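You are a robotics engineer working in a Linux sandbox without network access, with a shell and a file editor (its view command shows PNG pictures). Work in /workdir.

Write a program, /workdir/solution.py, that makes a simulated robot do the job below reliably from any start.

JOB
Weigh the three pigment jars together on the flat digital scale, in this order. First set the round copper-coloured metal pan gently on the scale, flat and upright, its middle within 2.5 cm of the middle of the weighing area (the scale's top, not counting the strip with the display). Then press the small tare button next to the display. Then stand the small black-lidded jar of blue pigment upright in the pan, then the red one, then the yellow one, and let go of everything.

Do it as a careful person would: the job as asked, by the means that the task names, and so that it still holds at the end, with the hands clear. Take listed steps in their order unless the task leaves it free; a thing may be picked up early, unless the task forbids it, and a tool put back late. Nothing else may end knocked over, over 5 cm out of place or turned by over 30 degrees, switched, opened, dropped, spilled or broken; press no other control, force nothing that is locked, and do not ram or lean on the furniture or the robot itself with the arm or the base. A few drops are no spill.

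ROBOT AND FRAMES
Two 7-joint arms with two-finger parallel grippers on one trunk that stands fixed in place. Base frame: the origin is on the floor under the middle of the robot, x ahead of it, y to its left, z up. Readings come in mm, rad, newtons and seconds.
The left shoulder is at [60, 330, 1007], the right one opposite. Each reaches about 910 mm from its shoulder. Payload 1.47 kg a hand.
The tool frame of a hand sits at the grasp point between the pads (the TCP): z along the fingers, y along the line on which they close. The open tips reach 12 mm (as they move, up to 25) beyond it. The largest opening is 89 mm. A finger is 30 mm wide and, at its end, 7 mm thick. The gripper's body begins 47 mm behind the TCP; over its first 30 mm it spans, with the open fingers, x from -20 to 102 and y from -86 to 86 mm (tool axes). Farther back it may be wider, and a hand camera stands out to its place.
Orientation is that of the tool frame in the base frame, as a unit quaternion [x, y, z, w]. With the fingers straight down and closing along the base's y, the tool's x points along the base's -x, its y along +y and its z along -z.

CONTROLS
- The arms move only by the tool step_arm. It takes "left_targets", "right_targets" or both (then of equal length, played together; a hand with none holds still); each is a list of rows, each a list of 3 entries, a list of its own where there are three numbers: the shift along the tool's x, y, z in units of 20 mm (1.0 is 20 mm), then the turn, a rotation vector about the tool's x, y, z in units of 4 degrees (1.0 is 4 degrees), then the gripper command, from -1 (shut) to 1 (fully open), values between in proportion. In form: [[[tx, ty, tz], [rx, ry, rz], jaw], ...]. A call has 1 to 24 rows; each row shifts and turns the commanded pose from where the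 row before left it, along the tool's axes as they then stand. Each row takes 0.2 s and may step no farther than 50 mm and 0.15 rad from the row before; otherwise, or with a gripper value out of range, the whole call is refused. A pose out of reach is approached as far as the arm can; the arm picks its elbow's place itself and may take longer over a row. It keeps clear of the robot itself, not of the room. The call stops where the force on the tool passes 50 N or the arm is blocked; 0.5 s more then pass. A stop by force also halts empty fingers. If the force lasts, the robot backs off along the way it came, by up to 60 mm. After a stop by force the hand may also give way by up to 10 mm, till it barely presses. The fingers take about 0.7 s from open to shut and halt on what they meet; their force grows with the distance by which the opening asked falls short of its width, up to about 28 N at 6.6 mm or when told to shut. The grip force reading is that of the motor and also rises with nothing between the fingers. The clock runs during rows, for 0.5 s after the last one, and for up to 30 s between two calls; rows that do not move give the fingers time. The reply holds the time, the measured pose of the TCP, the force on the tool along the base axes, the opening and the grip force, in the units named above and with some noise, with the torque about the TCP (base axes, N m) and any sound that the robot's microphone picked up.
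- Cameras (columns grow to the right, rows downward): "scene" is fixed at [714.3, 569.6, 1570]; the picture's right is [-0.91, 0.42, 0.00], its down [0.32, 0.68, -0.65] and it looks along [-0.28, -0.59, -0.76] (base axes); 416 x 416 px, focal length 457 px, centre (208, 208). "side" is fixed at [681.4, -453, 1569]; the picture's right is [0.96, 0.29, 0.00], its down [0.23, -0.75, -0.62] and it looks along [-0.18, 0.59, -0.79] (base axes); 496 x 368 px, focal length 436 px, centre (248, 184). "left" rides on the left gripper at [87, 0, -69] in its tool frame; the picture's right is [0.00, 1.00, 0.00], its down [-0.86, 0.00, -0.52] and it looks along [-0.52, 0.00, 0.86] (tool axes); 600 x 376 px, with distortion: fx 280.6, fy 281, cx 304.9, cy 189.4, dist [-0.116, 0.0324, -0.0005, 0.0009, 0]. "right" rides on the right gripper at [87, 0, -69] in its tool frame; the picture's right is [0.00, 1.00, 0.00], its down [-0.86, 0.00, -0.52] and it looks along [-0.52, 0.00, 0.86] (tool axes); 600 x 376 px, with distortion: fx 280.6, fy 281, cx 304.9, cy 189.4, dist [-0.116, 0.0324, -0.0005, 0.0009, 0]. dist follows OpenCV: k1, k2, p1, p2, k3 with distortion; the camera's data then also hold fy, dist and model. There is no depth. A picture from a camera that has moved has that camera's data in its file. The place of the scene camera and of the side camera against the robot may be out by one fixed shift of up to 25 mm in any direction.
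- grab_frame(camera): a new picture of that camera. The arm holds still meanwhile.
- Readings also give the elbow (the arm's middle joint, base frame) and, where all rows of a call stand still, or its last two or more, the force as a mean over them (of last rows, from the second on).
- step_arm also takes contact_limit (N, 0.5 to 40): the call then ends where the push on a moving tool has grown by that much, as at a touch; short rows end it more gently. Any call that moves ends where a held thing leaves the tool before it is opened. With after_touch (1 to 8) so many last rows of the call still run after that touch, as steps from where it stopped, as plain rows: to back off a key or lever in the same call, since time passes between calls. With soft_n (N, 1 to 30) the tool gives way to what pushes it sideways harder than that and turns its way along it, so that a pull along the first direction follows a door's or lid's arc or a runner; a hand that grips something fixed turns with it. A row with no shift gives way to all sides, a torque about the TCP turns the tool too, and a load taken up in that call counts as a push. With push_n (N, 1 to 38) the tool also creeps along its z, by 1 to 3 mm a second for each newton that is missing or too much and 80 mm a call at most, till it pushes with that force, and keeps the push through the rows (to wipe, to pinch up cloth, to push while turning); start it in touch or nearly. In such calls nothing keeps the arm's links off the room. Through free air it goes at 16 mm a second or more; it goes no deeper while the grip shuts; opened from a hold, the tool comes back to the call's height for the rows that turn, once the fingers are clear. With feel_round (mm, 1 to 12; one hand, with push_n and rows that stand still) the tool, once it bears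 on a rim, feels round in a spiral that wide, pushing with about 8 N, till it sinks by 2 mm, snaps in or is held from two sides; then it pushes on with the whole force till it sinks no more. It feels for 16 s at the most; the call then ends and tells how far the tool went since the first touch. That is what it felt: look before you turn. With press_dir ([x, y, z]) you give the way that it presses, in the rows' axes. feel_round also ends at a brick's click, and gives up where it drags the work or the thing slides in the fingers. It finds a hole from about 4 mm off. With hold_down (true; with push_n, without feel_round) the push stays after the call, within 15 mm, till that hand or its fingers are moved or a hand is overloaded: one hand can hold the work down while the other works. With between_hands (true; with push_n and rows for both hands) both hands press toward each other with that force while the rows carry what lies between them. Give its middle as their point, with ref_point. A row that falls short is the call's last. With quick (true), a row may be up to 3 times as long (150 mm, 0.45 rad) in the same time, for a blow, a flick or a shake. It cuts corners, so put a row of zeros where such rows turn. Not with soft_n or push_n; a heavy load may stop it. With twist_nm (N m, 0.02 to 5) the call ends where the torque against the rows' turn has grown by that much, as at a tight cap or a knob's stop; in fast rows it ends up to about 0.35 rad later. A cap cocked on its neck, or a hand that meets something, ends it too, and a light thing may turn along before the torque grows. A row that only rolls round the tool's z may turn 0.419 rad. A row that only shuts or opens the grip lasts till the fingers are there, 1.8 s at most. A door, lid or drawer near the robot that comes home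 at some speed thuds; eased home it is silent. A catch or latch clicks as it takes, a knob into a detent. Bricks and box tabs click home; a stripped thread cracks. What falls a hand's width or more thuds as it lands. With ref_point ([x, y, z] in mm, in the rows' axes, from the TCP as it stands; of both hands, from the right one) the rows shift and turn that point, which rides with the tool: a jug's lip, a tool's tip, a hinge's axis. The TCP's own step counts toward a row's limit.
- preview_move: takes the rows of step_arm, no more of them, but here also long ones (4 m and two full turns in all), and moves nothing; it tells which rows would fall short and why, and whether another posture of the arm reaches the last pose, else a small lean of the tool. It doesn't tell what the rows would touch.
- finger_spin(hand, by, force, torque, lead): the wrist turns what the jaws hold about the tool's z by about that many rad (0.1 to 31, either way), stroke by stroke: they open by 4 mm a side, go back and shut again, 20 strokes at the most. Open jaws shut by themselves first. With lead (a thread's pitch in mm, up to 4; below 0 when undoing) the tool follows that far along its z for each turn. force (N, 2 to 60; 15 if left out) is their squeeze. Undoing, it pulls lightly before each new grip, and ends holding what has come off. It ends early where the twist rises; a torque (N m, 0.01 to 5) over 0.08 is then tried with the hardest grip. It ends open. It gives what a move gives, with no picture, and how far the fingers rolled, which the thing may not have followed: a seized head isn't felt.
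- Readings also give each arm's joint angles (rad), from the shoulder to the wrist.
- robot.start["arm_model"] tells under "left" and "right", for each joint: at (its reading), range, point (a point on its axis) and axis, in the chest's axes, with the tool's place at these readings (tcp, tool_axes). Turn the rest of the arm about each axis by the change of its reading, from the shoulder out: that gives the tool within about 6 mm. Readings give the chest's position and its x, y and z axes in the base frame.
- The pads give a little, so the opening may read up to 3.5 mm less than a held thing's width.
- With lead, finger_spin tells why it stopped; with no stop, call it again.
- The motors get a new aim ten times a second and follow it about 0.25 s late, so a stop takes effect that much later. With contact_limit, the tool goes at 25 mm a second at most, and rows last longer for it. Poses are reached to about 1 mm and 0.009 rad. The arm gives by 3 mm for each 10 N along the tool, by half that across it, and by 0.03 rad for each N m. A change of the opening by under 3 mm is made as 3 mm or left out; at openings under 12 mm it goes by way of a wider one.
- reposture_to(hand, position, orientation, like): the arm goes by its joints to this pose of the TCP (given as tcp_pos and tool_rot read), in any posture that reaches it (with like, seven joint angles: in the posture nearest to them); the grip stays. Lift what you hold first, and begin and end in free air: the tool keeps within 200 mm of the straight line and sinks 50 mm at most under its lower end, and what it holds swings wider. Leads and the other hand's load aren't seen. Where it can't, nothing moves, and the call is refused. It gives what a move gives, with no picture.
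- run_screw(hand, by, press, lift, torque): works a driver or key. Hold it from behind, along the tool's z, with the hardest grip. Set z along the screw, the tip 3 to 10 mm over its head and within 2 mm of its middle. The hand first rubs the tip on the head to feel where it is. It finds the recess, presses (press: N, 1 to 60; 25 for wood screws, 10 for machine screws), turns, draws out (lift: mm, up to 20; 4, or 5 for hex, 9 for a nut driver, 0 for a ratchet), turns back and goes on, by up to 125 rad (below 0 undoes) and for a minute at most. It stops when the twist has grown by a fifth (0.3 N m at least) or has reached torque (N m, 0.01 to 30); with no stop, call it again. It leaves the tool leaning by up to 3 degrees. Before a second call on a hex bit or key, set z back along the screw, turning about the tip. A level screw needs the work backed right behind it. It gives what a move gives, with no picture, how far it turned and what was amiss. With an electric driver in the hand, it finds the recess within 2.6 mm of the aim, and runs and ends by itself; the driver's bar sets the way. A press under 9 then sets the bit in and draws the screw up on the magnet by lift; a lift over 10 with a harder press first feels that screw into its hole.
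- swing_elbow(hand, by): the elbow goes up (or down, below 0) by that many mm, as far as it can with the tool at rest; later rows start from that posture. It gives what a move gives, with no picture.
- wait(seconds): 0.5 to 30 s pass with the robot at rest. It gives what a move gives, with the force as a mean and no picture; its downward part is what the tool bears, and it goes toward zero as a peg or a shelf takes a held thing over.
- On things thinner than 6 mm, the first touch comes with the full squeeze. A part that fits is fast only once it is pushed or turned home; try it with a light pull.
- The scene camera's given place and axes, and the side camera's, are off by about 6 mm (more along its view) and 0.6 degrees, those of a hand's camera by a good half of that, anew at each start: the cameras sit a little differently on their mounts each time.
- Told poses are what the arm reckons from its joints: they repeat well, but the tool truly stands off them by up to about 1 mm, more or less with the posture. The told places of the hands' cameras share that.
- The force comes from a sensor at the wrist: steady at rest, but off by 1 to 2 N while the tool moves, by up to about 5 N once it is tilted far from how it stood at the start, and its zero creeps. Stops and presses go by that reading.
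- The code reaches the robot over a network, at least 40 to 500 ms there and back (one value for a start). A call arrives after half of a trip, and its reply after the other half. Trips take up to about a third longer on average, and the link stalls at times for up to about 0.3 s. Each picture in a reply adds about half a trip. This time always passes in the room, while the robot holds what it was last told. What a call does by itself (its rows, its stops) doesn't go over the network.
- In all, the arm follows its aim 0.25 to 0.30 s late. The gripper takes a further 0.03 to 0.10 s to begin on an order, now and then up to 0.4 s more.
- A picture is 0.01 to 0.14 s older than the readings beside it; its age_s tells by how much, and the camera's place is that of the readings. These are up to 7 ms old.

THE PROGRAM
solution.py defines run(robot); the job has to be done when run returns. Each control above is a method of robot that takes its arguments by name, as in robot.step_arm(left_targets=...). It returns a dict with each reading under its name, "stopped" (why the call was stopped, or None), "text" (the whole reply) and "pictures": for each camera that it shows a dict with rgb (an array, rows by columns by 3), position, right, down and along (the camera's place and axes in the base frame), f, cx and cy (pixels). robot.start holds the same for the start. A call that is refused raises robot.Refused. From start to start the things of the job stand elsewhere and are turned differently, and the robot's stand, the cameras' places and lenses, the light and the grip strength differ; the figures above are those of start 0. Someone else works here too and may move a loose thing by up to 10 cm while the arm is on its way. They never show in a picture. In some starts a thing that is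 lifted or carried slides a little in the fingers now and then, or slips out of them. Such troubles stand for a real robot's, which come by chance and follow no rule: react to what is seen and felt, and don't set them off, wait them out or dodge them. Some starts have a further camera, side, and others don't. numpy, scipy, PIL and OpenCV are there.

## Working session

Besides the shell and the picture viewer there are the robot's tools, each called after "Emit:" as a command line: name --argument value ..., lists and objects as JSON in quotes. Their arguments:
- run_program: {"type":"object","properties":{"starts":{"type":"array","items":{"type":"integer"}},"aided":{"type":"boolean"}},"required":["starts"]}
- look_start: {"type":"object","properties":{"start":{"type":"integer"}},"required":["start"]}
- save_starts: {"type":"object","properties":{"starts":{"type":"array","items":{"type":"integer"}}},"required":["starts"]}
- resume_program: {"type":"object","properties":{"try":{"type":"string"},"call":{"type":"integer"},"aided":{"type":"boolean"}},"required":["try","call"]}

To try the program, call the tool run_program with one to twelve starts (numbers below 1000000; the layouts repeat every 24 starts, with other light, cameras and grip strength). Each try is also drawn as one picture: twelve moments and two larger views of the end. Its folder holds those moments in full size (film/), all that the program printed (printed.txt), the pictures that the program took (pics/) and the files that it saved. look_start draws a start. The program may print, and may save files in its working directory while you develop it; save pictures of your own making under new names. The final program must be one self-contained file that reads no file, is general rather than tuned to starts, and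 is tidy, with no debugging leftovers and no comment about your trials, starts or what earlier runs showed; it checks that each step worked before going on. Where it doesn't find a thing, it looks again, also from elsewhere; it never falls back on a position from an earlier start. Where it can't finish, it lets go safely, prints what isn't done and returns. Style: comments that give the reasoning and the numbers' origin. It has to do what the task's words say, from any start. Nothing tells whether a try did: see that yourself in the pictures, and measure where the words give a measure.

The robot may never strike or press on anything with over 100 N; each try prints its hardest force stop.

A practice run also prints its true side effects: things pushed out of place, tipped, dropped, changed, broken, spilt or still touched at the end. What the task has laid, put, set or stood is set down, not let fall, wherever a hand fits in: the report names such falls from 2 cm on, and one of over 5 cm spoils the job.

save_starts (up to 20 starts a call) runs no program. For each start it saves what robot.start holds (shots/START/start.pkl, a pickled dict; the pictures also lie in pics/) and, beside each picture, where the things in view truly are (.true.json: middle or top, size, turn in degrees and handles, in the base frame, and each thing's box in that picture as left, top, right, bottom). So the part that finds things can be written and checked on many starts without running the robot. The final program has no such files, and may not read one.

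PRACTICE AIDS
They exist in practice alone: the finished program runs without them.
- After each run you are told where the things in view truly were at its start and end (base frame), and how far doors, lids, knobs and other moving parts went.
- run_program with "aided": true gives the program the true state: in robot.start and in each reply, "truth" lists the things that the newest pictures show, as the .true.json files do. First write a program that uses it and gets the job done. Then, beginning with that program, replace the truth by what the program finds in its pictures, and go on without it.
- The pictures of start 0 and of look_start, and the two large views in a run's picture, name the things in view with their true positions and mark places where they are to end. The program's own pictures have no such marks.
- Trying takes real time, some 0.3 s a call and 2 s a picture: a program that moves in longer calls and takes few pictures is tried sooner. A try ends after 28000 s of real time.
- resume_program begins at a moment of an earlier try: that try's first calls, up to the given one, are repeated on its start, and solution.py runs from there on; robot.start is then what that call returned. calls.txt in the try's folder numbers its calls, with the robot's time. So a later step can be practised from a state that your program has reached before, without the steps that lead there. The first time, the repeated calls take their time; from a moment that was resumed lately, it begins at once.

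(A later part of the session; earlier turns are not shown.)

```bash
cd /workdir; mkdir -p dev; cat > dev/common.py <<'E'
import pickle, json, glob, numpy as np
def load(s):
    st=pickle.load(open(f'/workdir/shots/{s}/start.pkl','rb'))
    return st
def truth(s):
    out={}
    for f in glob.glob(f'/workdir/shots/{s}/pics/*.true.json'):
        for t in json.load(open(f))['things']:
            k=(t['name'],tuple(t.get('centre',t.get('top'))))
            out[k]=t
    return list(out.values())
E
python3 - <<'E'
import sys; sys.path.insert(0,'dev')
from common import *
st=load(0)
for k,v in st.items():
    if k=='pictures': print(k,{c:{a:(b.shape if a=='rgb' else b) for a,b in p.items()} for c,p in v.items()})
    else: print(k,repr(v))
for s in range(26):
    st=load(s)
    print('---',s,st['left_tcp_pos'],st['right_tcp_pos'],st['chest position'] if 'chest position' in st else '',{c:(p['rgb'].shape,p['position'],p['f']) for c,p in st['pictures'].items() if c in('scene','side')})
    for t in truth(s):
        print('   ',t['name'],t.get('centre'),t.get('top'),t.get('size'),t.get('yaw'),t.get('foot_top_z'))
E
```

```text
stopped None
text 't: 0.0\nleft_tcp_pos: [414.8, 204.8, 1049.0]\nleft_tool_rot: [-0.001, 1.0, 0.0, 0.0]\nleft_contact_force: [0.0, 0.0, 0.0]\nleft_torque: [0.0, 0.0, 0.0]\nleft_finger_gap: 88.8\nleft_grasp_force: 0.1\nleft_joint angles: [1.468, -0.613, -0.86, 2.131, -0.456, 1.454, -2.375]\nleft_elbow: [85.1, 473.9, 1266.0]\nright_tcp_pos: [441.5, -138.7, 1026.5]\nright_tool_rot: [-0.001, 1.0, 0.0, 0.0]\nright_contact_force: [0.0, 0.0, 0.0]\nright_torque: [0.0, 0.0, 0.0]\nright_finger_gap: 88.8\nright_grasp_force: 0.0\nright_joint angles: [1.471, -0.297, -0.895, 2.051, -0.239, 1.288, -2.475]\nright_elbow: [96.0, -387.9, 1297.1]\nchest position: [-0.2, 0.1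, 1007.0]\nchest axes: [[1.0, 0.0004, 0.0], [-0.0004, 1.0, 0.0], [0.0, 0.0, 1.0]]'
t 0.0
left_tcp_pos [414.8, 204.8, 1049.0]
left_tool_rot [-0.001, 1.0, 0.0, 0.0]
left_contact_force [0.0, 0.0, 0.0]
left_torque [0.0, 0.0, 0.0]
left_finger_gap 88.8
left_grasp_force 0.1
left_joint angles [1.468, -0.613, -0.86, 2.131, -0.456, 1.454, -2.375]
left_elbow [85.1, 473.9, 1266.0]
right_tcp_pos [441.5, -138.7, 1026.5]
right_tool_rot [-0.001, 1.0, 0.0, 0.0]
right_contact_force [0.0, 0.0, 0.0]
right_torque [0.0, 0.0, 0.0]
right_finger_gap 88.8
right_grasp_force 0.0
right_joint angles [1.471, -0.297, -0.895, 2.051, -0.239, 1.288, -2.475]
right_elbow [96.0, -387.9, 1297.1]
chest position [-0.2, 0.1, 1007.0]
chest axes [[1.0, 0.0004, 0.0], [-0.0004, 1.0, 0.0], [0.0, 0.0, 1.0]]
pictures {'scene': {'position': array([ 714.3,  569.6, 1570. ]), 'right': array([-0.9052,  0.425 ,  0.    ]), 'down': array([ 0.3213,  0.6843, -0.6546]), 'along': array([-0.2782, -0.5926, -0.7559]), 'f': 457.0, 'cx': 208.0, 'cy': 208.0, 'age_s': 0.118, 'rgb': (416, 416, 3)}, 'right': {'position': array([ 355.4, -138.4, 1094.4]), 'right': array([-2.5e-03,  1.0e+00, -2.0e-04]), 'down': array([0.8556, 0.0022, 0.5177]), 'along': array([ 0.5177,  0.0012, -0.8556]), 'f': 280.6, 'cx': 304.9, 'cy': 189.4, 'fy': 281.0, 'dist': array([-0.116 ,  0.0324, -0.0005,  0.0009,  0.    ]), 'model': 'radial', 'age_s': 0.103, 'rgb': (376, 600, 3)}, 'left': {'position': array([ 327.9,  204.2, 1118.5]), 'right': array([-0.0022,  1.    ,  0.    ]), 'down': array([0.8551, 0.0019, 0.5185]), 'along': array([ 0.5185,  0.0011, -0.8551]), 'f': 280.6, 'cx': 304.9, 'cy': 189.4, 'fy': 281.0, 'dist': array([-0.116 ,  0.0324, -0.0005,  0.0009,  0.    ]), 'model': 'radial', 'age_s': 0.092, 'rgb': (376, 600, 3)}, 'side': {'position': array([ 681.4, -453.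 , 1569. ]), 'right': array([0.9555, 0.295 , 0.    ]), 'down': array([ 0.2319, -0.7511, -0.6181]), 'along': array([-0.1823,  0.5906, -0.7861]), 'f': 436.1, 'cx': 248.0, 'cy': 184.0, 'age_s': 0.113, 'rgb': (368, 496, 3)}}
arm_model {'left': {'at': [1.468, -0.61296, -0.86045, 2.13052, -0.45518, 1.45386, -2.37609], 'range': [[-3.05433, 3.05433], [-2.02458, 2.05949], [-3.05433, 3.05433], [-0.05236, 3.15905], [-3.05433, 3.05433], [-1.65806, 3.10669], [-3.05433, 3.05433]], 'point': [[60.0, 330.0, 0.0], [60.0, 330.0, 0.0], [42.7, 497.7, 239.7], [85.2, 473.9, 259.4], [360.1, 257.3, 288.6], [360.1, 257.3, 288.6], [414.9, 204.7, 191.6]], 'axis': [[0.0, 0.0, -1.0], [0.9947, 0.1025, 0.0], [0.059, -0.5722, -0.818], [0.5851, 0.6837, -0.4361], [-0.7167, 0.6876, 0.1165], [0.6923, 0.7216, 0.0005], [-0.0005, -0.0003, 1.0]], 'slides': [False, False, False, False, False, False, False], 'tcp': [415.0, 204.8, 41.8], 'tool_axes': [[-1.0, -0.0007, -0.0005], [-0.0007, 1.0, 0.0003], [0.0005, 0.0003, -1.0]]}, 'right': {'at': [1.47201, -0.29636, -0.89466, 2.05059, -0.23928, 1.28753, -2.47558], 'range': [[-3.05433, 3.05433], [-2.02458, 2.05949], [-3.05433, 3.05433], [-0.05236, 3.15905], [-3.05433, 3.05433], [-1.65806, 3.10669], [-3.05433, 3.05433]], 'point': [[60.0, -330.0, 0.0], [60.0, -330.0, 0.0], [51.6, -415.1, 280.2], [95.4, -387.9, 289.8], [381.6, -185.8, 266.4], [381.6, -185.8, 266.4], [441.3, -138.8, 169.4]], 'axis': [[0.0, 0.0, 1.0], [-0.9951, 0.0986, 0.0], [-0.0288, -0.2906, 0.9564], [-0.5491, 0.8041, 0.2277], [0.7542, 0.5942, -0.2795], [-0.6188, 0.7855, 0.0002], [-0.0001, 0.0001, -1.0]], 'slides': [False, False, False, False, False, False, False], 'tcp': [441.3, -138.8, 19.6], 'tool_axes': [[-1.0, -0.0011, 0.0001], [-0.0011, 1.0, 0.0001], [-0.0001, 0.0001, -1.0]]}}
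--- 0 [414.8, 204.8, 1049.0] [441.5, -138.7, 1026.5] [-0.2, 0.1, 1007.0] {'scene': ((416, 416, 3), array([ 714.3,  569.6, 1570. ]), 457.0), 'side': ((368, 496, 3), array([ 681.4, -453. , 1569. ]), 436.1)}
    warmer pan [433.0, -115.0, 810.0] None [180.0, 180.0, 60.0] 95.0 [780.0, 840.0]
    kitchen scale pan None [718.0, -72.0, 798.0] [146.0, 140.0] -90.0 None
    kitchen scale tare button [614.0, -127.0, 799.0] None None None None
    pigment jar [704.0, 207.0, 816.0] None [56.0, 56.0, 72.0] 12.0 [780.0, 852.0]
    warmer pan None [433.0, -115.0, 786.0] [124.0, 124.0] 95.0 None
    pigment jar [421.0, 66.0, 816.0] None [56.0, 56.0, 72.0] 177.0 [780.0, 852.0]
    pigment jar [548.0, 306.0, 816.0] None [56.0, 56.0, 72.0] -26.0 [780.0, 852.0]
    flat brush [409.0, 258.0, 892.0] None [248.0, 11.0, 11.0] -69.0 [782.0, 1002.0]
    round brush [417.0, 267.0, 887.0] None [231.0, 11.0, 11.0] -68.0 [783.0, 991.0]
    flat brush [396.0, 263.0, 878.0] None [212.0, 11.0, 11.0] -71.0 [783.0, 974.0]
    brush tin [400.0, 283.0, 842.0] None [90.0, 90.0, 125.0] 90.0 [780.0, 905.0]
    mixing bowl [500.0, -342.0, 806.0] None [160.0, 152.0, 51.0] 90.0 [780.0, 831.0]
    kitchen scale [700.0, -72.0, 789.0] None [170.0, 220.0, 18.0] -90.0 [780.0, 798.0]
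--- 1 [382.5, 86.5, 1113.9] [442.3, -314.0, 1030.4] [-0.0, -0.0, 1006.9] {'scene': ((416, 416, 3), array([ 847.4,  471.8, 1480.4]), 407.7), 'side': ((368, 496, 3), array([1342.1,   38.4, 1709.7]), 505.5)}
    warmer pan [338.0, -215.0, 810.0] None [180.0, 180.0, 60.0] -16.0 [780.0, 840.0]
    kitchen scale pan None [668.0, -182.0, 798.0] [146.0, 140.0] -90.0 None
    kitchen scale tare button [564.0, -237.0, 799.0] None None None None
    pigment jar [504.0, 4.0, 816.0] None [56.0, 56.0, 72.0] 73.0 [780.0, 852.0]
    warmer pan None [338.0, -215.0, 786.0] [124.0, 124.0] -16.0 None
    pigment jar [688.0, 25.0, 816.0] None [56.0, 56.0, 72.0] -75.0 [780.0, 852.0]
    pigment jar [525.0, 218.0, 816.0] None [56.0, 56.0, 72.0] 164.0 [780.0, 852.0]
    flat brush [359.0, 148.0, 892.0] None [248.0, 11.0, 11.0] -69.0 [782.0, 1002.0]
    round brush [367.0, 157.0, 887.0] None [231.0, 11.0, 11.0] -68.0 [783.0, 991.0]
    flat brush [346.0, 153.0, 878.0] None [212.0, 11.0, 11.0] -71.0 [783.0, 974.0]
    mixing bowl [450.0, -452.0, 806.0] None [160.0, 152.0, 51.0] 90.0 [780.0, 831.0]
    brush tin [350.0, 173.0, 842.0] None [90.0, 90.0, 125.0] 90.0 [780.0, 905.0]
    kitchen scale [650.0, -182.0, 789.0] None [170.0, 220.0, 18.0] -90.0 [780.0, 798.0]
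    paint tube [681.0, -522.0, 792.0] None [110.0, 36.0, 24.0] -177.0 [780.0, 804.0]
    paint tube [686.0, -592.0, 792.0] None [110.0, 36.0, 24.0] 177.0 [780.0, 804.0]
--- 2 [433.7, 161.9, 1033.6] [365.8, -138.0, 1121.8] [0.2, 0.0, 1007.0] {'scene': ((416, 416, 3), array([ 977.6,  447.4, 1419.6]), 473.2), 'side': ((368, 496, 3), array([ 594.8, -642.4, 1475.8]), 465.9)}
    warmer pan [342.0, -154.0, 810.0] None [180.0, 180.0, 60.0] 59.0 [780.0, 840.0]
    kitchen scale pan None [667.0, -150.0, 798.0] [146.0, 140.0] -90.0 None
    kitchen scale tare button [563.0, -205.0, 799.0] None None None None
    pigment jar [638.0, 116.0, 816.0] None [56.0, 56.0, 72.0] 149.0 [780.0, 852.0]
    warmer pan None [342.0, -154.0, 786.0] [124.0, 124.0] 59.0 None
    pigment jar [637.0, 257.0, 816.0] None [56.0, 56.0, 72.0] 113.0 [780.0, 852.0]
    pigment jar [493.0, 152.0, 816.0] None [56.0, 56.0, 72.0] -170.0 [780.0, 852.0]
    flat brush [358.0, 180.0, 892.0] None [248.0, 11.0, 11.0] -69.0 [782.0, 1002.0]
    round brush [367.0, 189.0, 887.0] None [231.0, 11.0, 11.0] -68.0 [783.0, 991.0]
    flat brush [345.0, 185.0, 878.0] None [212.0, 11.0, 11.0] -71.0 [783.0, 974.0]
    brush tin [349.0, 205.0, 842.0] None [90.0, 90.0, 125.0] 90.0 [780.0, 905.0]
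    kitchen scale [649.0, -150.0, 789.0] None [170.0, 220.0, 18.0] -90.0 [780.0, 798.0]
    mixing bowl [449.0, -420.0, 806.0] None [160.0, 152.0, 51.0] 90.0 [780.0, 831.0]
--- 3 [393.8, 243.1, 1061.3] [383.0, -80.5, 1072.5] [-0.0, -0.0, 1006.8] {'scene': ((416, 416, 3), array([ 905.6,  321.7, 1531.3]), 397.4), 'side': ((368, 496, 3), array([ 864.6, -289.1, 1530.7]), 404.1)}
    warmer pan [344.0, -45.0, 810.0] None [180.0, 180.0, 60.0] 21.0 [780.0, 840.0]
    kitchen scale pan None [668.0, -6.0, 798.0] [146.0, 140.0] -90.0 None
    kitchen scale tare button [564.0, -61.0, 799.0] None None None None
    pigment jar [436.0, 143.0, 816.0] None [56.0, 56.0, 72.0] 11.0 [780.0, 852.0]
    warmer pan None [344.0, -45.0, 786.0] [124.0, 124.0] 21.0 None
    pigment jar [719.0, 217.0, 816.0] None [56.0, 56.0, 72.0] 131.0 [780.0, 852.0]
    pigment jar [589.0, 155.0, 816.0] None [56.0, 56.0, 72.0] -167.0 [780.0, 852.0]
    flat brush [359.0, 324.0, 892.0] None [248.0, 11.0, 11.0] -69.0 [782.0, 1002.0]
    round brush [368.0, 333.0, 887.0] None [231.0, 11.0, 11.0] -68.0 [783.0, 991.0]
    flat brush [346.0, 329.0, 878.0] None [212.0, 11.0, 11.0] -71.0 [783.0, 974.0]
    brush tin [350.0, 349.0, 842.0] None [90.0, 90.0, 125.0] 90.0 [780.0, 905.0]
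    mixing bowl [450.0, -276.0, 806.0] None [160.0, 152.0, 51.0] 90.0 [780.0, 831.0]
    kitchen scale [650.0, -6.0, 789.0] None [170.0, 220.0, 18.0] -90.0 [780.0, 798.0]
--- 4 [381.3, 88.6, 1116.2] [471.3, -380.6, 1072.8] [-0.1, -0.0, 1007.0] {'scene': ((416, 416, 3), array([1069.8,  210. , 1421. ]), 416.8), 'side': ((368, 496, 3), array([ 783.3, -407.9, 1639.8]), 386.5)}
    warmer pan [364.0, -225.0, 810.0] None [180.0, 180.0, 60.0] 106.0 [780.0, 840.0]
    kitchen scale pan None [668.0, -224.0, 798.0] [146.0, 140.0] -90.0 None
    kitchen scale tare button [564.0, -279.0, 799.0] None None None None
    pigment jar [456.0, -16.0, 816.0] None [56.0, 56.0, 72.0] 71.0 [780.0, 852.0]
    warmer pan None [364.0, -225.0, 786.0] [124.0, 124.0] 106.0 None
    pigment jar [660.0, -61.0, 816.0] None [56.0, 56.0, 72.0] 121.0 [780.0, 852.0]
    pigment jar [700.0, 187.0, 816.0] None [56.0, 56.0, 72.0] -66.0 [780.0, 852.0]
    flat brush [359.0, 106.0, 892.0] None [248.0, 11.0, 11.0] -69.0 [782.0, 1002.0]
    round brush [368.0, 115.0, 887.0] None [231.0, 11.0, 11.0] -68.0 [783.0, 991.0]
    flat brush [346.0, 111.0, 878.0] None [212.0, 11.0, 11.0] -71.0 [783.0, 974.0]
    brush tin [350.0, 131.0, 842.0] None [90.0, 90.0, 125.0] 90.0 [780.0, 905.0]
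    mixing bowl [450.0, -494.0, 806.0] None [160.0, 152.0, 51.0] 90.0 [780.0, 831.0]
    kitchen scale [650.0, -224.0, 789.0] None [170.0, 220.0, 18.0] -90.0 [780.0, 798.0]
    paint tube [681.0, -564.0, 792.0] None [110.0, 36.0, 24.0] -177.0 [780.0, 804.0]
    paint tube [686.0, -634.0, 792.0] None [110.0, 36.0, 24.0] 177.0 [780.0, 804.0]
--- 5 [427.3, 177.2, 1048.1] [365.1, -141.6, 1091.4] [-0.1, -0.1, 1007.0] {'scene': ((416, 416, 3), array([ 818.9,  521. , 1546.2]), 458.8), 'side': ((368, 496, 3), array([1031.4, -786. , 1638. ]), 505.5)}
    warmer pan [377.0, -144.0, 810.0] None [180.0, 180.0, 60.0] 16.0 [780.0, 840.0]
    kitchen scale pan None [712.0, -150.0, 798.0] [146.0, 140.0] -90.0 None
    kitchen scale tare button [608.0, -205.0, 799.0] None None None None
    pigment jar [690.0, 125.0, 816.0] None [56.0, 56.0, 72.0] -174.0 [780.0, 852.0]
    warmer pan None [377.0, -144.0, 786.0] [124.0, 124.0] 16.0 None
    pigment jar [811.0, 73.0, 816.0] None [56.0, 56.0, 72.0] 110.0 [780.0, 852.0]
    pigment jar [687.0, 267.0, 816.0] None [56.0, 56.0, 72.0] 166.0 [780.0, 852.0]
    flat brush [403.0, 180.0, 892.0] None [248.0, 11.0, 11.0] -69.0 [782.0, 1002.0]
    round brush [411.0, 189.0, 887.0] None [231.0, 11.0, 11.0] -68.0 [783.0, 991.0]
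    flat brush [390.0, 185.0, 878.0] None [212.0, 11.0, 11.0] -71.0 [783.0, 974.0]
    brush tin [394.0, 205.0, 842.0] None [90.0, 90.0, 125.0] 90.0 [780.0, 905.0]
    mixing bowl [494.0, -420.0, 806.0] None [160.0, 152.0, 51.0] 90.0 [780.0, 831.0]
    kitchen scale [694.0, -150.0, 789.0] None [170.0, 220.0, 18.0] -90.0 [780.0, 798.0]
--- 6 [450.5, 105.3, 1034.2] [474.0, -306.5, 1030.2] [-0.0, 0.1, 1007.0] {'scene': ((416, 416, 3), array([1044.9, -176.7, 1511.2]), 409.1), 'side': ((368, 496, 3), array([1247.3,  508.1, 1636.5]), 505.5)}
    warmer pan [295.0, -53.0, 810.0] None [180.0, 180.0, 60.0] 95.0 [780.0, 840.0]
    kitchen scale pan None [668.0, -188.0, 798.0] [146.0, 140.0] -90.0 None
    kitchen scale tare button [564.0, -243.0, 799.0] None None None None
    pigment jar [365.0, -223.0, 816.0] None [56.0, 56.0, 72.0] -95.0 [780.0, 852.0]
    warmer pan None [295.0, -53.0, 786.0] [124.0, 124.0] 95.0 None
    pigment jar [599.0, 205.0, 816.0] None [56.0, 56.0, 72.0] 139.0 [780.0, 852.0]
    pigment jar [441.0, 29.0, 816.0] None [56.0, 56.0, 72.0] 2.0 [780.0, 852.0]
    flat brush [359.0, 142.0, 892.0] None [248.0, 11.0, 11.0] -69.0 [782.0, 1002.0]
    round brush [367.0, 151.0, 887.0] None [231.0, 11.0, 11.0] -68.0 [783.0, 991.0]
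    flat brush [346.0, 147.0, 878.0] None [212.0, 11.0, 11.0] -71.0 [783.0, 974.0]
    brush tin [350.0, 167.0, 842.0] None [90.0, 90.0, 125.0] 90.0 [780.0, 905.0]
    mixing bowl [450.0, -458.0, 806.0] None [160.0, 152.0, 51.0] 90.0 [780.0, 831.0]
    kitchen scale [650.0, -188.0, 789.0] None [170.0, 220.0, 18.0] -90.0 [780.0, 798.0]
    paint tube [681.0, -528.0, 792.0] None [110.0, 36.0, 24.0] -177.0 [780.0, 804.0]
    paint tube [686.0, -598.0, 792.0] None [110.0, 36.0, 24.0] 177.0 [780.0, 804.0]
--- 7 [332.3, 207.3, 1120.7] [382.1, -88.7, 1091.9] [0.1, 0.1, 1007.0] {'scene': ((416, 416, 3), array([ 324.6,  591.2, 1606.7]), 456.4), 'side': ((368, 496, 3), array([ 826.8, -155.6, 1605.5]), 380.4)}
    warmer pan [408.0, 1.0, 810.0] None [180.0, 180.0, 60.0] -67.0 [780.0, 840.0]
    kitchen scale pan None [668.0, 34.0, 798.0] [146.0, 140.0] -90.0 None
    kitchen scale tare button [564.0, -21.0, 799.0] None None None None
    pigment jar [638.0, 171.0, 816.0] None [56.0, 56.0, 72.0] -6.0 [780.0, 852.0]
    warmer pan None [408.0, 1.0, 786.0] [124.0, 124.0] -67.0 None
    pigment jar [552.0, 310.0, 816.0] None [56.0, 56.0, 72.0] 114.0 [780.0, 852.0]
    pigment jar [350.0, 197.0, 816.0] None [56.0, 56.0, 72.0] -92.0 [780.0, 852.0]
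    flat brush [359.0, 364.0, 892.0] None [248.0, 11.0, 11.0] -69.0 [782.0, 1002.0]
    round brush [368.0, 373.0, 887.0] None [231.0, 11.0, 11.0] -68.0 [783.0, 991.0]
    flat brush [346.0, 369.0, 878.0] None [212.0, 11.0, 11.0] -71.0 [783.0, 974.0]
    mixing bowl [450.0, -236.0, 806.0] None [160.0, 152.0, 51.0] 90.0 [780.0, 831.0]
    brush tin [350.0, 389.0, 842.0] None [90.0, 90.0, 125.0] 90.0 [780.0, 905.0]
    kitchen scale [650.0, 34.0, 789.0] None [170.0, 220.0, 18.0] -90.0 [780.0, 798.0]
--- 8 [430.2, 170.1, 1033.7] [433.1, -162.8, 1021.0] [-0.0, -0.1, 1007.1] {'scene': ((416, 416, 3), array([ 782.4, -820.4, 1706.6]), 551.2), 'side': ((368, 496, 3), array([ 870. ,  501.3, 1486.9]), 373.0)}
< truncated lines 144-227 >
....0, 18.0] -90.0 [780.0, 798.0]
--- 14 [368.0, 134.0, 1103.8] [426.6, -277.4, 1021.3] [0.2, -0.2, 1007.1] {'scene': ((416, 416, 3), array([ 769.9,  534.5, 1544.8]), 407.5), 'side': ((368, 496, 3), array([1196.1, -143.3, 1892.9]), 498.3)}
    warmer pan [337.0, -175.0, 810.0] None [180.0, 180.0, 60.0] 8.0 [780.0, 840.0]
    kitchen scale pan None [711.0, -150.0, 798.0] [146.0, 140.0] -90.0 None
    kitchen scale tare button [607.0, -205.0, 799.0] None None None None
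    pigment jar [316.0, 88.0, 816.0] None [56.0, 56.0, 72.0] 68.0 [780.0, 852.0]
    warmer pan None [337.0, -175.0, 786.0] [124.0, 124.0] 8.0 None
    pigment jar [695.0, 19.0, 816.0] None [56.0, 56.0, 72.0] -47.0 [780.0, 852.0]
    pigment jar [578.0, 236.0, 816.0] None [56.0, 56.0, 72.0] 180.0 [780.0, 852.0]
    flat brush [402.0, 180.0, 892.0] None [248.0, 11.0, 11.0] -69.0 [782.0, 1002.0]
    round brush [410.0, 189.0, 887.0] None [231.0, 11.0, 11.0] -68.0 [783.0, 991.0]
    flat brush [389.0, 185.0, 878.0] None [212.0, 11.0, 11.0] -71.0 [783.0, 974.0]
    mixing bowl [493.0, -420.0, 806.0] None [160.0, 152.0, 51.0] 90.0 [780.0, 831.0]
    brush tin [393.0, 205.0, 842.0] None [90.0, 90.0, 125.0] 90.0 [780.0, 905.0]
    kitchen scale [693.0, -150.0, 789.0] None [170.0, 220.0, 18.0] -90.0 [780.0, 798.0]
    paint tube [724.0, -490.0, 792.0] None [110.0, 36.0, 24.0] -177.0 [780.0, 804.0]
--- 15 [367.7, 134.9, 1125.6] [382.1, -261.0, 1127.0] [0.2, -0.1, 1007.0] {'scene': ((416, 416, 3), array([ 880.7,  236.8, 1602.6]), 438.4), 'side': ((368, 496, 3), array([ 700.1, -561. , 1565. ]), 380.8)}
    warmer pan [308.0, -205.0, 810.0] None [180.0, 180.0, 60.0] -22.0 [780.0, 840.0]
    kitchen scale pan None [668.0, -180.0, 798.0] [146.0, 140.0] -90.0 None
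    kitchen scale tare button [564.0, -235.0, 799.0] None None None None
    pigment jar [597.0, 91.0, 816.0] None [56.0, 56.0, 72.0] -66.0 [780.0, 852.0]
    warmer pan None [308.0, -205.0, 786.0] [124.0, 124.0] -22.0 None
    pigment jar [622.0, 6.0, 816.0] None [56.0, 56.0, 72.0] -166.0 [780.0, 852.0]
    pigment jar [565.0, 194.0, 816.0] None [56.0, 56.0, 72.0] -46.0 [780.0, 852.0]
    flat brush [359.0, 150.0, 892.0] None [248.0, 11.0, 11.0] -69.0 [782.0, 1002.0]
    round brush [367.0, 159.0, 887.0] None [231.0, 11.0, 11.0] -68.0 [783.0, 991.0]
    flat brush [346.0, 155.0, 878.0] None [212.0, 11.0, 11.0] -71.0 [783.0, 974.0]
    brush tin [350.0, 175.0, 842.0] None [90.0, 90.0, 125.0] 90.0 [780.0, 905.0]
    mixing bowl [450.0, -450.0, 806.0] None [160.0, 152.0, 51.0] 90.0 [780.0, 831.0]
    kitchen scale [650.0, -180.0, 789.0] None [170.0, 220.0, 18.0] -90.0 [780.0, 798.0]
--- 16 [332.6, 206.5, 1127.3] [374.1, -113.1, 1103.0] [-0.1, -0.0, 1006.9] {'scene': ((416, 416, 3), array([ 791.2, -565.5, 1355.6]), 418.2), 'side': ((368, 496, 3), array([ 921.1,  663.2, 1356.8]), 463.4)}
    warmer pan [370.0, -57.0, 810.0] None [180.0, 180.0, 60.0] 155.0 [780.0, 840.0]
    kitchen scale pan None [699.0, -50.0, 798.0] [146.0, 140.0] -90.0 None
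    kitchen scale tare button [595.0, -105.0, 799.0] None None None None
    pigment jar [504.0, 183.0, 816.0] None [56.0, 56.0, 72.0] -147.0 [780.0, 852.0]
    warmer pan None [370.0, -57.0, 786.0] [124.0, 124.0] 155.0 None
    pigment jar [563.0, 92.0, 816.0] None [56.0, 56.0, 72.0] 5.0 [780.0, 852.0]
    pigment jar [656.0, 322.0, 816.0] None [56.0, 56.0, 72.0] -136.0 [780.0, 852.0]
    flat brush [390.0, 280.0, 892.0] None [248.0, 11.0, 11.0] -69.0 [782.0, 1002.0]
    round brush [398.0, 289.0, 887.0] None [231.0, 11.0, 11.0] -68.0 [783.0, 991.0]
    flat brush [377.0, 285.0, 878.0] None [212.0, 11.0, 11.0] -71.0 [783.0, 974.0]
    brush tin [381.0, 305.0, 842.0] None [90.0, 90.0, 125.0] 90.0 [780.0, 905.0]
    mixing bowl [481.0, -320.0, 806.0] None [160.0, 152.0, 51.0] 90.0 [780.0, 831.0]
    kitchen scale [681.0, -50.0, 789.0] None [170.0, 220.0, 18.0] -90.0 [780.0, 798.0]
--- 17 [423.3, 186.7, 1022.7] [395.7, -239.7, 1062.7] [0.1, 0.1, 1006.9] {'scene': ((416, 416, 3), array([ 839.4,  321. , 1615.4]), 443.8), 'side': ((368, 496, 3), array([ 888.1, -255.2, 1614.3]), 360.3)}
    warmer pan [325.0, -119.0, 810.0] None [180.0, 180.0, 60.0] 129.0 [780.0, 840.0]
    kitchen scale pan None [668.0, -158.0, 798.0] [146.0, 140.0] -90.0 None
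    kitchen scale tare button [564.0, -213.0, 799.0] None None None None
    pigment jar [599.0, 211.0, 816.0] None [56.0, 56.0, 72.0] 178.0 [780.0, 852.0]
    warmer pan None [325.0, -119.0, 786.0] [124.0, 124.0] 129.0 None
    pigment jar [531.0, 72.0, 816.0] None [56.0, 56.0, 72.0] 127.0 [780.0, 852.0]
    pigment jar [746.0, 127.0, 816.0] None [56.0, 56.0, 72.0] -70.0 [780.0, 852.0]
    flat brush [359.0, 172.0, 892.0] None [248.0, 11.0, 11.0] -69.0 [782.0, 1002.0]
    round brush [367.0, 181.0, 887.0] None [231.0, 11.0, 11.0] -68.0 [783.0, 991.0]
    flat brush [346.0, 177.0, 878.0] None [212.0, 11.0, 11.0] -71.0 [783.0, 974.0]
    brush tin [350.0, 197.0, 842.0] None [90.0, 90.0, 125.0] 90.0 [780.0, 905.0]
    mixing bowl [450.0, -428.0, 806.0] None [160.0, 152.0, 51.0] 90.0 [780.0, 831.0]
    kitchen scale [650.0, -158.0, 789.0] None [170.0, 220.0, 18.0] -90.0 [780.0, 798.0]
--- 18 [403.0, 227.6, 1077.0] [384.9, -69.8, 1093.4] [0.0, 0.1, 1007.0] {'scene': ((416, 416, 3), array([1097.8, -323. , 1825.4]), 506.1), 'side': ((368, 496, 3), array([ 740.5,  648.7, 1574.9]), 369.4)}
    warmer pan [307.0, -34.0, 810.0] None [180.0, 180.0, 60.0] 72.0 [780.0, 840.0]
    kitchen scale pan None [668.0, -1.0, 798.0] [146.0, 140.0] -90.0 None
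    kitchen scale tare button [564.0, -56.0, 799.0] None None None None
    pigment jar [365.0, 207.0, 816.0] None [56.0, 56.0, 72.0] -146.0 [780.0, 852.0]
    warmer pan None [307.0, -34.0, 786.0] [124.0, 124.0] 72.0 None
    pigment jar [630.0, 185.0, 816.0] None [56.0, 56.0, 72.0] 157.0 [780.0, 852.0]
    pigment jar [681.0, 422.0, 816.0] None [56.0, 56.0, 72.0] -10.0 [780.0, 852.0]
    flat brush [359.0, 329.0, 892.0] None [248.0, 11.0, 11.0] -69.0 [782.0, 1002.0]
    round brush [367.0, 338.0, 887.0] None [231.0, 11.0, 11.0] -68.0 [783.0, 991.0]
    flat brush [346.0, 334.0, 878.0] None [212.0, 11.0, 11.0] -71.0 [783.0, 974.0]
    brush tin [350.0, 354.0, 842.0] None [90.0, 90.0, 125.0] 90.0 [780.0, 905.0]
    mixing bowl [450.0, -271.0, 806.0] None [160.0, 152.0, 51.0] 90.0 [780.0, 831.0]
    kitchen scale [650.0, -1.0, 789.0] None [170.0, 220.0, 18.0] -90.0 [780.0, 798.0]
--- 19 [420.0, 193.4, 1032.2] [357.5, -160.3, 1105.5] [0.1, -0.0, 1007.0] {'scene': ((416, 416, 3), array([ 736.7, -394. , 1628.6]), 474.2), 'side': ((368, 496, 3), array([1011.5,  429. , 1506.1]), 437.4)}
    warmer pan [340.0, -29.0, 810.0] None [180.0, 180.0, 60.0] 101.0 [780.0, 840.0]
    kitchen scale pan None [706.0, -100.0, 798.0] [146.0, 140.0] -90.0 None
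    kitchen scale tare button [602.0, -155.0, 799.0] None None None None
    pigment jar [581.0, 278.0, 816.0] None [56.0, 56.0, 72.0] -130.0 [780.0, 852.0]
    warmer pan None [340.0, -29.0, 786.0] [124.0, 124.0] 101.0 None
    pigment jar [558.0, 129.0, 816.0] None [56.0, 56.0, 72.0] 0.0 [780.0, 852.0]
    pigment jar [756.0, 154.0, 816.0] None [56.0, 56.0, 72.0] -18.0 [780.0, 852.0]
    flat brush [397.0, 230.0, 892.0] None [248.0, 11.0, 11.0] -69.0 [782.0, 1002.0]
    round brush [406.0, 239.0, 887.0] None [231.0, 11.0, 11.0] -68.0 [783.0, 991.0]
    flat brush [384.0, 235.0, 878.0] None [212.0, 11.0, 11.0] -71.0 [783.0, 974.0]
    brush tin [388.0, 255.0, 842.0] None [90.0, 90.0, 125.0] 90.0 [780.0, 905.0]
    mixing bowl [488.0, -370.0, 806.0] None [160.0, 152.0, 51.0] 90.0 [780.0, 831.0]
--- 20 [377.1, 104.9, 1074.1] [352.8, -169.5, 1093.1] [-0.1, -0.0, 1007.1] {'scene': ((416, 416, 3), array([ 678.2,  592.4, 1452. ]), 461.8), 'side': ((368, 496, 3), array([ 886.3, -456.1, 1450.2]), 435.4)}
    warmer pan [391.0, -163.0, 810.0] None [180.0, 180.0, 60.0] 98.0 [780.0, 840.0]
    kitchen scale pan None [668.0, -102.0, 798.0] [146.0, 140.0] -90.0 None
    kitchen scale tare button [564.0, -157.0, 799.0] None None None None
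    pigment jar [375.0, 42.0, 816.0] None [56.0, 56.0, 72.0] 26.0 [780.0, 852.0]
    warmer pan None [391.0, -163.0, 786.0] [124.0, 124.0] 98.0 None
    pigment jar [507.0, 107.0, 816.0] None [56.0, 56.0, 72.0] -156.0 [780.0, 852.0]
    pigment jar [636.0, 226.0, 816.0] None [56.0, 56.0, 72.0] 150.0 [780.0, 852.0]
    flat brush [359.0, 228.0, 892.0] None [248.0, 11.0, 11.0] -69.0 [782.0, 1002.0]
    round brush [368.0, 237.0, 887.0] None [231.0, 11.0, 11.0] -68.0 [783.0, 991.0]
    flat brush [346.0, 233.0, 878.0] None [212.0, 11.0, 11.0] -71.0 [783.0, 974.0]
    brush tin [350.0, 253.0, 842.0] None [90.0, 90.0, 125.0] 90.0 [780.0, 905.0]
    mixing bowl [450.0, -372.0, 806.0] None [160.0, 152.0, 51.0] 90.0 [780.0, 831.0]
    kitchen scale [650.0, -102.0, 789.0] None [170.0, 220.0, 18.0] -90.0 [780.0, 798.0]
--- 21 [413.8, 207.0, 1070.3] [367.6, -133.7, 1087.3] [0.1, -0.1, 1007.0] {'scene': ((416, 416, 3), array([1014.4, -463.8, 1377.2]), 458.5), 'side': ((368, 496, 3), array([ 747.6,  660.9, 1358.9]), 505.0)}
    warmer pan [409.0, -18.0, 810.0] None [180.0, 180.0, 60.0] 113.0 [780.0, 840.0]
    kitchen scale pan None [703.0, -150.0, 798.0] [146.0, 140.0] -90.0 None
    kitchen scale tare button [599.0, -205.0, 799.0] None None None None
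    pigment jar [663.0, 121.0, 816.0] None [56.0, 56.0, 72.0] -78.0 [780.0, 852.0]
    warmer pan None [409.0, -18.0, 786.0] [124.0, 124.0] 113.0 None
    pigment jar [815.0, 82.0, 816.0] None [56.0, 56.0, 72.0] 69.0 [780.0, 852.0]
    pigment jar [746.0, 196.0, 816.0] None [56.0, 56.0, 72.0] -10.0 [780.0, 852.0]
    flat brush [394.0, 180.0, 892.0] None [248.0, 11.0, 11.0] -69.0 [782.0, 1002.0]
    round brush [402.0, 189.0, 887.0] None [231.0, 11.0, 11.0] -68.0 [783.0, 991.0]
    flat brush [381.0, 185.0, 878.0] None [212.0, 11.0, 11.0] -71.0 [783.0, 974.0]
    brush tin [385.0, 205.0, 842.0] None [90.0, 90.0, 125.0] 90.0 [780.0, 905.0]
    mixing bowl [485.0, -420.0, 806.0] None [160.0, 152.0, 51.0] 90.0 [780.0, 831.0]
    kitchen scale [685.0, -150.0, 789.0] None [170.0, 220.0, 18.0] -90.0 [780.0, 798.0]
--- 22 [462.1, -23.4, 1084.3] [442.1, -483.8, 1123.2] [0.0, 0.0, 1007.2] {'scene': ((416, 416, 3), array([1390.7,  322.8, 1554.2]), 536.9), 'side': ((368, 496, 3), array([ 796.4, -795.3, 1377.2]), 427.2)}
    warmer pan [471.0, -336.0, 810.0] None [180.0, 180.0, 60.0] -90.0 [780.0, 840.0]
    kitchen scale pan None [718.0, -290.0, 798.0] [146.0, 140.0] -90.0 None
    kitchen scale tare button [614.0, -345.0, 799.0] None None None None
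    pigment jar [383.0, -93.0, 816.0] None [56.0, 56.0, 72.0] -48.0 [780.0, 852.0]
    warmer pan None [471.0, -336.0, 786.0] [124.0, 124.0] -90.0 None
    pigment jar [643.0, -146.0, 816.0] None [56.0, 56.0, 72.0] -86.0 [780.0, 852.0]
    pigment jar [527.0, 113.0, 816.0] None [56.0, 56.0, 72.0] -86.0 [780.0, 852.0]
    flat brush [409.0, 40.0, 892.0] None [248.0, 11.0, 11.0] -69.0 [782.0, 1002.0]
    round brush [418.0, 49.0, 887.0] None [231.0, 11.0, 11.0] -68.0 [783.0, 991.0]
    flat brush [396.0, 45.0, 878.0] None [212.0, 11.0, 11.0] -71.0 [783.0, 974.0]
    brush tin [400.0, 65.0, 842.0] None [90.0, 90.0, 125.0] 90.0 [780.0, 905.0]
    mixing bowl [500.0, -560.0, 806.0] None [160.0, 152.0, 51.0] 90.0 [780.0, 831.0]
--- 23 [510.8, 27.2, 1056.3] [389.0, -251.0, 1078.5] [-0.0, -0.0, 1007.0] {'scene': ((416, 416, 3), array([1046.9, -118.7, 1514.6]), 412.7), 'side': ((368, 496, 3), array([ 464.7, -684.8, 1514.6]), 457.1)}
    warmer pan [372.0, -269.0, 810.0] None [180.0, 180.0, 60.0] 65.0 [780.0, 840.0]
    kitchen scale pan None [668.0, -238.0, 798.0] [146.0, 140.0] -90.0 None
    kitchen scale tare button [564.0, -293.0, 799.0] None None None None
    pigment jar [410.0, -71.0, 816.0] None [56.0, 56.0, 72.0] -50.0 [780.0, 852.0]
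    warmer pan None [372.0, -269.0, 786.0] [124.0, 124.0] 65.0 None
    pigment jar [782.0, -3.0, 816.0] None [56.0, 56.0, 72.0] -161.0 [780.0, 852.0]
    pigment jar [687.0, 99.0, 816.0] None [56.0, 56.0, 72.0] -78.0 [780.0, 852.0]
    flat brush [359.0, 92.0, 892.0] None [248.0, 11.0, 11.0] -69.0 [782.0, 1002.0]
    round brush [368.0, 101.0, 887.0] None [231.0, 11.0, 11.0] -68.0 [783.0, 991.0]
    brush tin [350.0, 117.0, 842.0] None [90.0, 90.0, 125.0] 90.0 [780.0, 905.0]
    mixing bowl [450.0, -508.0, 806.0] None [160.0, 152.0, 51.0] 90.0 [780.0, 831.0]
    kitchen scale [650.0, -238.0, 789.0] None [170.0, 220.0, 18.0] -90.0 [780.0, 798.0]
--- 24 [360.9, 151.8, 1094.4] [372.9, -119.2, 1078.3] [-0.1, 0.0, 1007.0] {'scene': ((416, 416, 3), array([ 840.7,  439.1, 1602.5]), 434.3), 'side': ((368, 496, 3), array([ 760.4, -558. , 1422.2]), 426.0)}
    warmer pan [433.0, -115.0, 810.0] None [180.0, 180.0, 60.0] 95.0 [780.0, 840.0]
    kitchen scale pan None [718.0, -72.0, 798.0] [146.0, 140.0] -90.0 None
    kitchen scale tare button [614.0, -127.0, 799.0] None None None None
    pigment jar [704.0, 207.0, 816.0] None [56.0, 56.0, 72.0] 12.0 [780.0, 852.0]
    warmer pan None [433.0, -115.0, 786.0] [124.0, 124.0] 95.0 None
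    pigment jar [421.0, 66.0, 816.0] None [56.0, 56.0, 72.0] 177.0 [780.0, 852.0]
    pigment jar [548.0, 306.0, 816.0] None [56.0, 56.0, 72.0] -26.0 [780.0, 852.0]
    flat brush [409.0, 258.0, 892.0] None [248.0, 11.0, 11.0] -69.0 [782.0, 1002.0]
    round brush [417.0, 267.0, 887.0] None [231.0, 11.0, 11.0] -68.0 [783.0, 991.0]
    flat brush [396.0, 263.0, 878.0] None [212.0, 11.0, 11.0] -71.0 [783.0, 974.0]
    brush tin [400.0, 283.0, 842.0] None [90.0, 90.0, 125.0] 90.0 [780.0, 905.0]
    mixing bowl [500.0, -342.0, 806.0] None [160.0, 152.0, 51.0] 90.0 [780.0, 831.0]
    kitchen scale [700.0, -72.0, 789.0] None [170.0, 220.0, 18.0] -90.0 [780.0, 798.0]
--- 25 [438.5, 147.1, 1053.5] [412.6, -210.7, 1023.9] [0.3, -0.1, 1006.8] {'scene': ((416, 416, 3), array([ 955.4,  423.9, 1922.3]), 571.5), 'side': ((368, 496, 3), array([ 566.3, -513.2, 1639.2]), 390.8)}
    warmer pan [338.0, -215.0, 810.0] None [180.0, 180.0, 60.0] -16.0 [780.0, 840.0]
    kitchen scale pan None [668.0, -182.0, 798.0] [146.0, 140.0] -90.0 None
    kitchen scale tare button [564.0, -237.0, 799.0] None None None None
    pigment jar [504.0, 4.0, 816.0] None [56.0, 56.0, 72.0] 73.0 [780.0, 852.0]
    warmer pan None [338.0, -215.0, 786.0] [124.0, 124.0] -16.0 None
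    pigment jar [688.0, 25.0, 816.0] None [56.0, 56.0, 72.0] -75.0 [780.0, 852.0]
    pigment jar [525.0, 218.0, 816.0] None [56.0, 56.0, 72.0] 164.0 [780.0, 852.0]
    flat brush [359.0, 148.0, 892.0] None [248.0, 11.0, 11.0] -69.0 [782.0, 1002.0]
    round brush [367.0, 157.0, 887.0] None [231.0, 11.0, 11.0] -68.0 [783.0, 991.0]
    flat brush [346.0, 153.0, 878.0] None [212.0, 11.0, 11.0] -71.0 [783.0, 974.0]
    brush tin [350.0, 173.0, 842.0] None [90.0, 90.0, 125.0] 90.0 [780.0, 905.0]
    mixing bowl [450.0, -452.0, 806.0] None [160.0, 152.0, 51.0] 90.0 [780.0, 831.0]
    kitchen scale [650.0, -182.0, 789.0] None [170.0, 220.0, 18.0] -90.0 [780.0, 798.0]
```

```bash
cd /workdir; cat > dev/lay.py <<'E'
import sys; sys.path.insert(0,'dev')
from common import *
import cv2
for s in range(24):
    T=truth(s)+(truth(s+24) if s<16 else [])
    g=lambda n,k='centre':sorted(set(tuple(int(v) for v in t[k][:2]) for t in T if t['name']==n and k in t))
    sc=np.array(g('kitchen scale pan','top')[0])
    print(s,'scale',sc,'yaw',[t['yaw'] for t in T if t['name']=='kitchen scale pan'][0],'pan',g('warmer pan'),'rel',np.array(g('warmer pan')[0])-sc,'jars',g('pigment jar'),'tin',g('brush tin'), set(t['foot_top_z'][0] for t in T if t['name']=='pigment jar'))
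for cam in ['scene','left','right']:
  for b in range(2):
    ims=[load(s)['pictures'][cam]['rgb'] for s in range(12*b,12*b+12)]
    n=4 if cam=='scene' else 3
    M=np.vstack([np.hstack(ims[i:i+n]) for i in range(0,12,n)])
    cv2.imwrite(f'dev/m_{cam}{b}.png',M[...,::-1])
E
python3 dev/lay.py
```

```text
0 scale [718 -72] yaw -90.0 pan [(433, -115)] rel [-285  -43] jars [(421, 66), (548, 306), (704, 207)] tin [(400, 283)] {780.0}
1 scale [ 668 -182] yaw -90.0 pan [(338, -215)] rel [-330  -33] jars [(504, 4), (525, 218), (688, 25)] tin [(350, 173)] {780.0}
2 scale [ 667 -150] yaw -90.0 pan [(342, -154)] rel [-325   -4] jars [(493, 152), (637, 257), (638, 116)] tin [(349, 205)] {780.0}
3 scale [668  -6] yaw -90.0 pan [(344, -45)] rel [-324  -39] jars [(436, 143), (589, 155), (719, 217)] tin [(350, 349)] {780.0}
4 scale [ 668 -224] yaw -90.0 pan [(364, -225)] rel [-304   -1] jars [(456, -16), (660, -61), (700, 187)] tin [(350, 131)] {780.0}
5 scale [ 712 -150] yaw -90.0 pan [(377, -144)] rel [-335    6] jars [(687, 267), (690, 125), (811, 73)] tin [(394, 205)] {780.0}
6 scale [ 668 -188] yaw -90.0 pan [(295, -53)] rel [-373  135] jars [(365, -223), (441, 29), (599, 205)] tin [(350, 167)] {780.0}
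7 scale [668  34] yaw -90.0 pan [(408, 1)] rel [-260  -33] jars [(350, 197), (552, 310), (638, 171)] tin [(350, 389)] {780.0}
8 scale [ 668 -108] yaw -90.0 pan [(339, -174)] rel [-329  -66] jars [(564, 255), (636, 154), (654, 305)] tin [(350, 247)] {780.0}
9 scale [668 -41] yaw -90.0 pan [(291, -107)] rel [-377  -66] jars [(508, 117), (641, 112), (748, 202)] tin [(350, 314)] {780.0}
10 scale [ 685 -250] yaw -90.0 pan [(350, -225)] rel [-335   25] jars [(459, -28), (605, -54), (738, 131)] tin [(367, 105)] {780.0}
11 scale [ 668 -205] yaw -90.0 pan [(324, -99)] rel [-344  106] jars [(532, 227), (544, -10), (691, 142)] tin [(350, 150)] {780.0}
12 scale [ 740 -150] yaw -90.0 pan [(438, -142)] rel [-302    8] jars [(340, 72), (576, 233), (679, 46)] tin [(422, 205)] {780.0}
13 scale [668 -14] yaw -90.0 pan [(295, 33)] rel [-373   47] jars [(479, 189), (568, 135), (668, 179)] tin [(350, 341)] {780.0}
14 scale [ 711 -150] yaw -90.0 pan [(337, -175)] rel [-374  -25] jars [(316, 88), (578, 236), (695, 19)] tin [(393, 205)] {780.0}
15 scale [ 668 -180] yaw -90.0 pan [(308, -205)] rel [-360  -25] jars [(565, 194), (597, 91), (622, 6)] tin [(350, 175)] {780.0}
16 scale [699 -50] yaw -90.0 pan [(370, -57)] rel [-329   -7] jars [(504, 183), (563, 92), (656, 322)] tin [(381, 305)] {780.0}
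17 scale [ 668 -158] yaw -90.0 pan [(325, -119)] rel [-343   39] jars [(531, 72), (599, 211), (746, 127)] tin [(350, 197)] {780.0}
18 scale [668  -1] yaw -90.0 pan [(307, -34)] rel [-361  -33] jars [(365, 207), (630, 185), (681, 422)] tin [(350, 354)] {780.0}
19 scale [ 706 -100] yaw -90.0 pan [(340, -29)] rel [-366   71] jars [(558, 129), (581, 278), (756, 154)] tin [(388, 255)] {780.0}
20 scale [ 668 -102] yaw -90.0 pan [(391, -163)] rel [-277  -61] jars [(375, 42), (507, 107), (636, 226)] tin [(350, 253)] {780.0}
21 scale [ 703 -150] yaw -90.0 pan [(409, -18)] rel [-294  132] jars [(663, 121), (746, 196), (815, 82)] tin [(385, 205)] {780.0}
22 scale [ 718 -290] yaw -90.0 pan [(471, -336)] rel [-247  -46] jars [(383, -93), (527, 113), (643, -146)] tin [(400, 65)] {780.0}
23 scale [ 668 -238] yaw -90.0 pan [(372, -269)] rel [-296  -31] jars [(410, -71), (687, 99), (782, -3)] tin [(350, 117)] {780.0}
```

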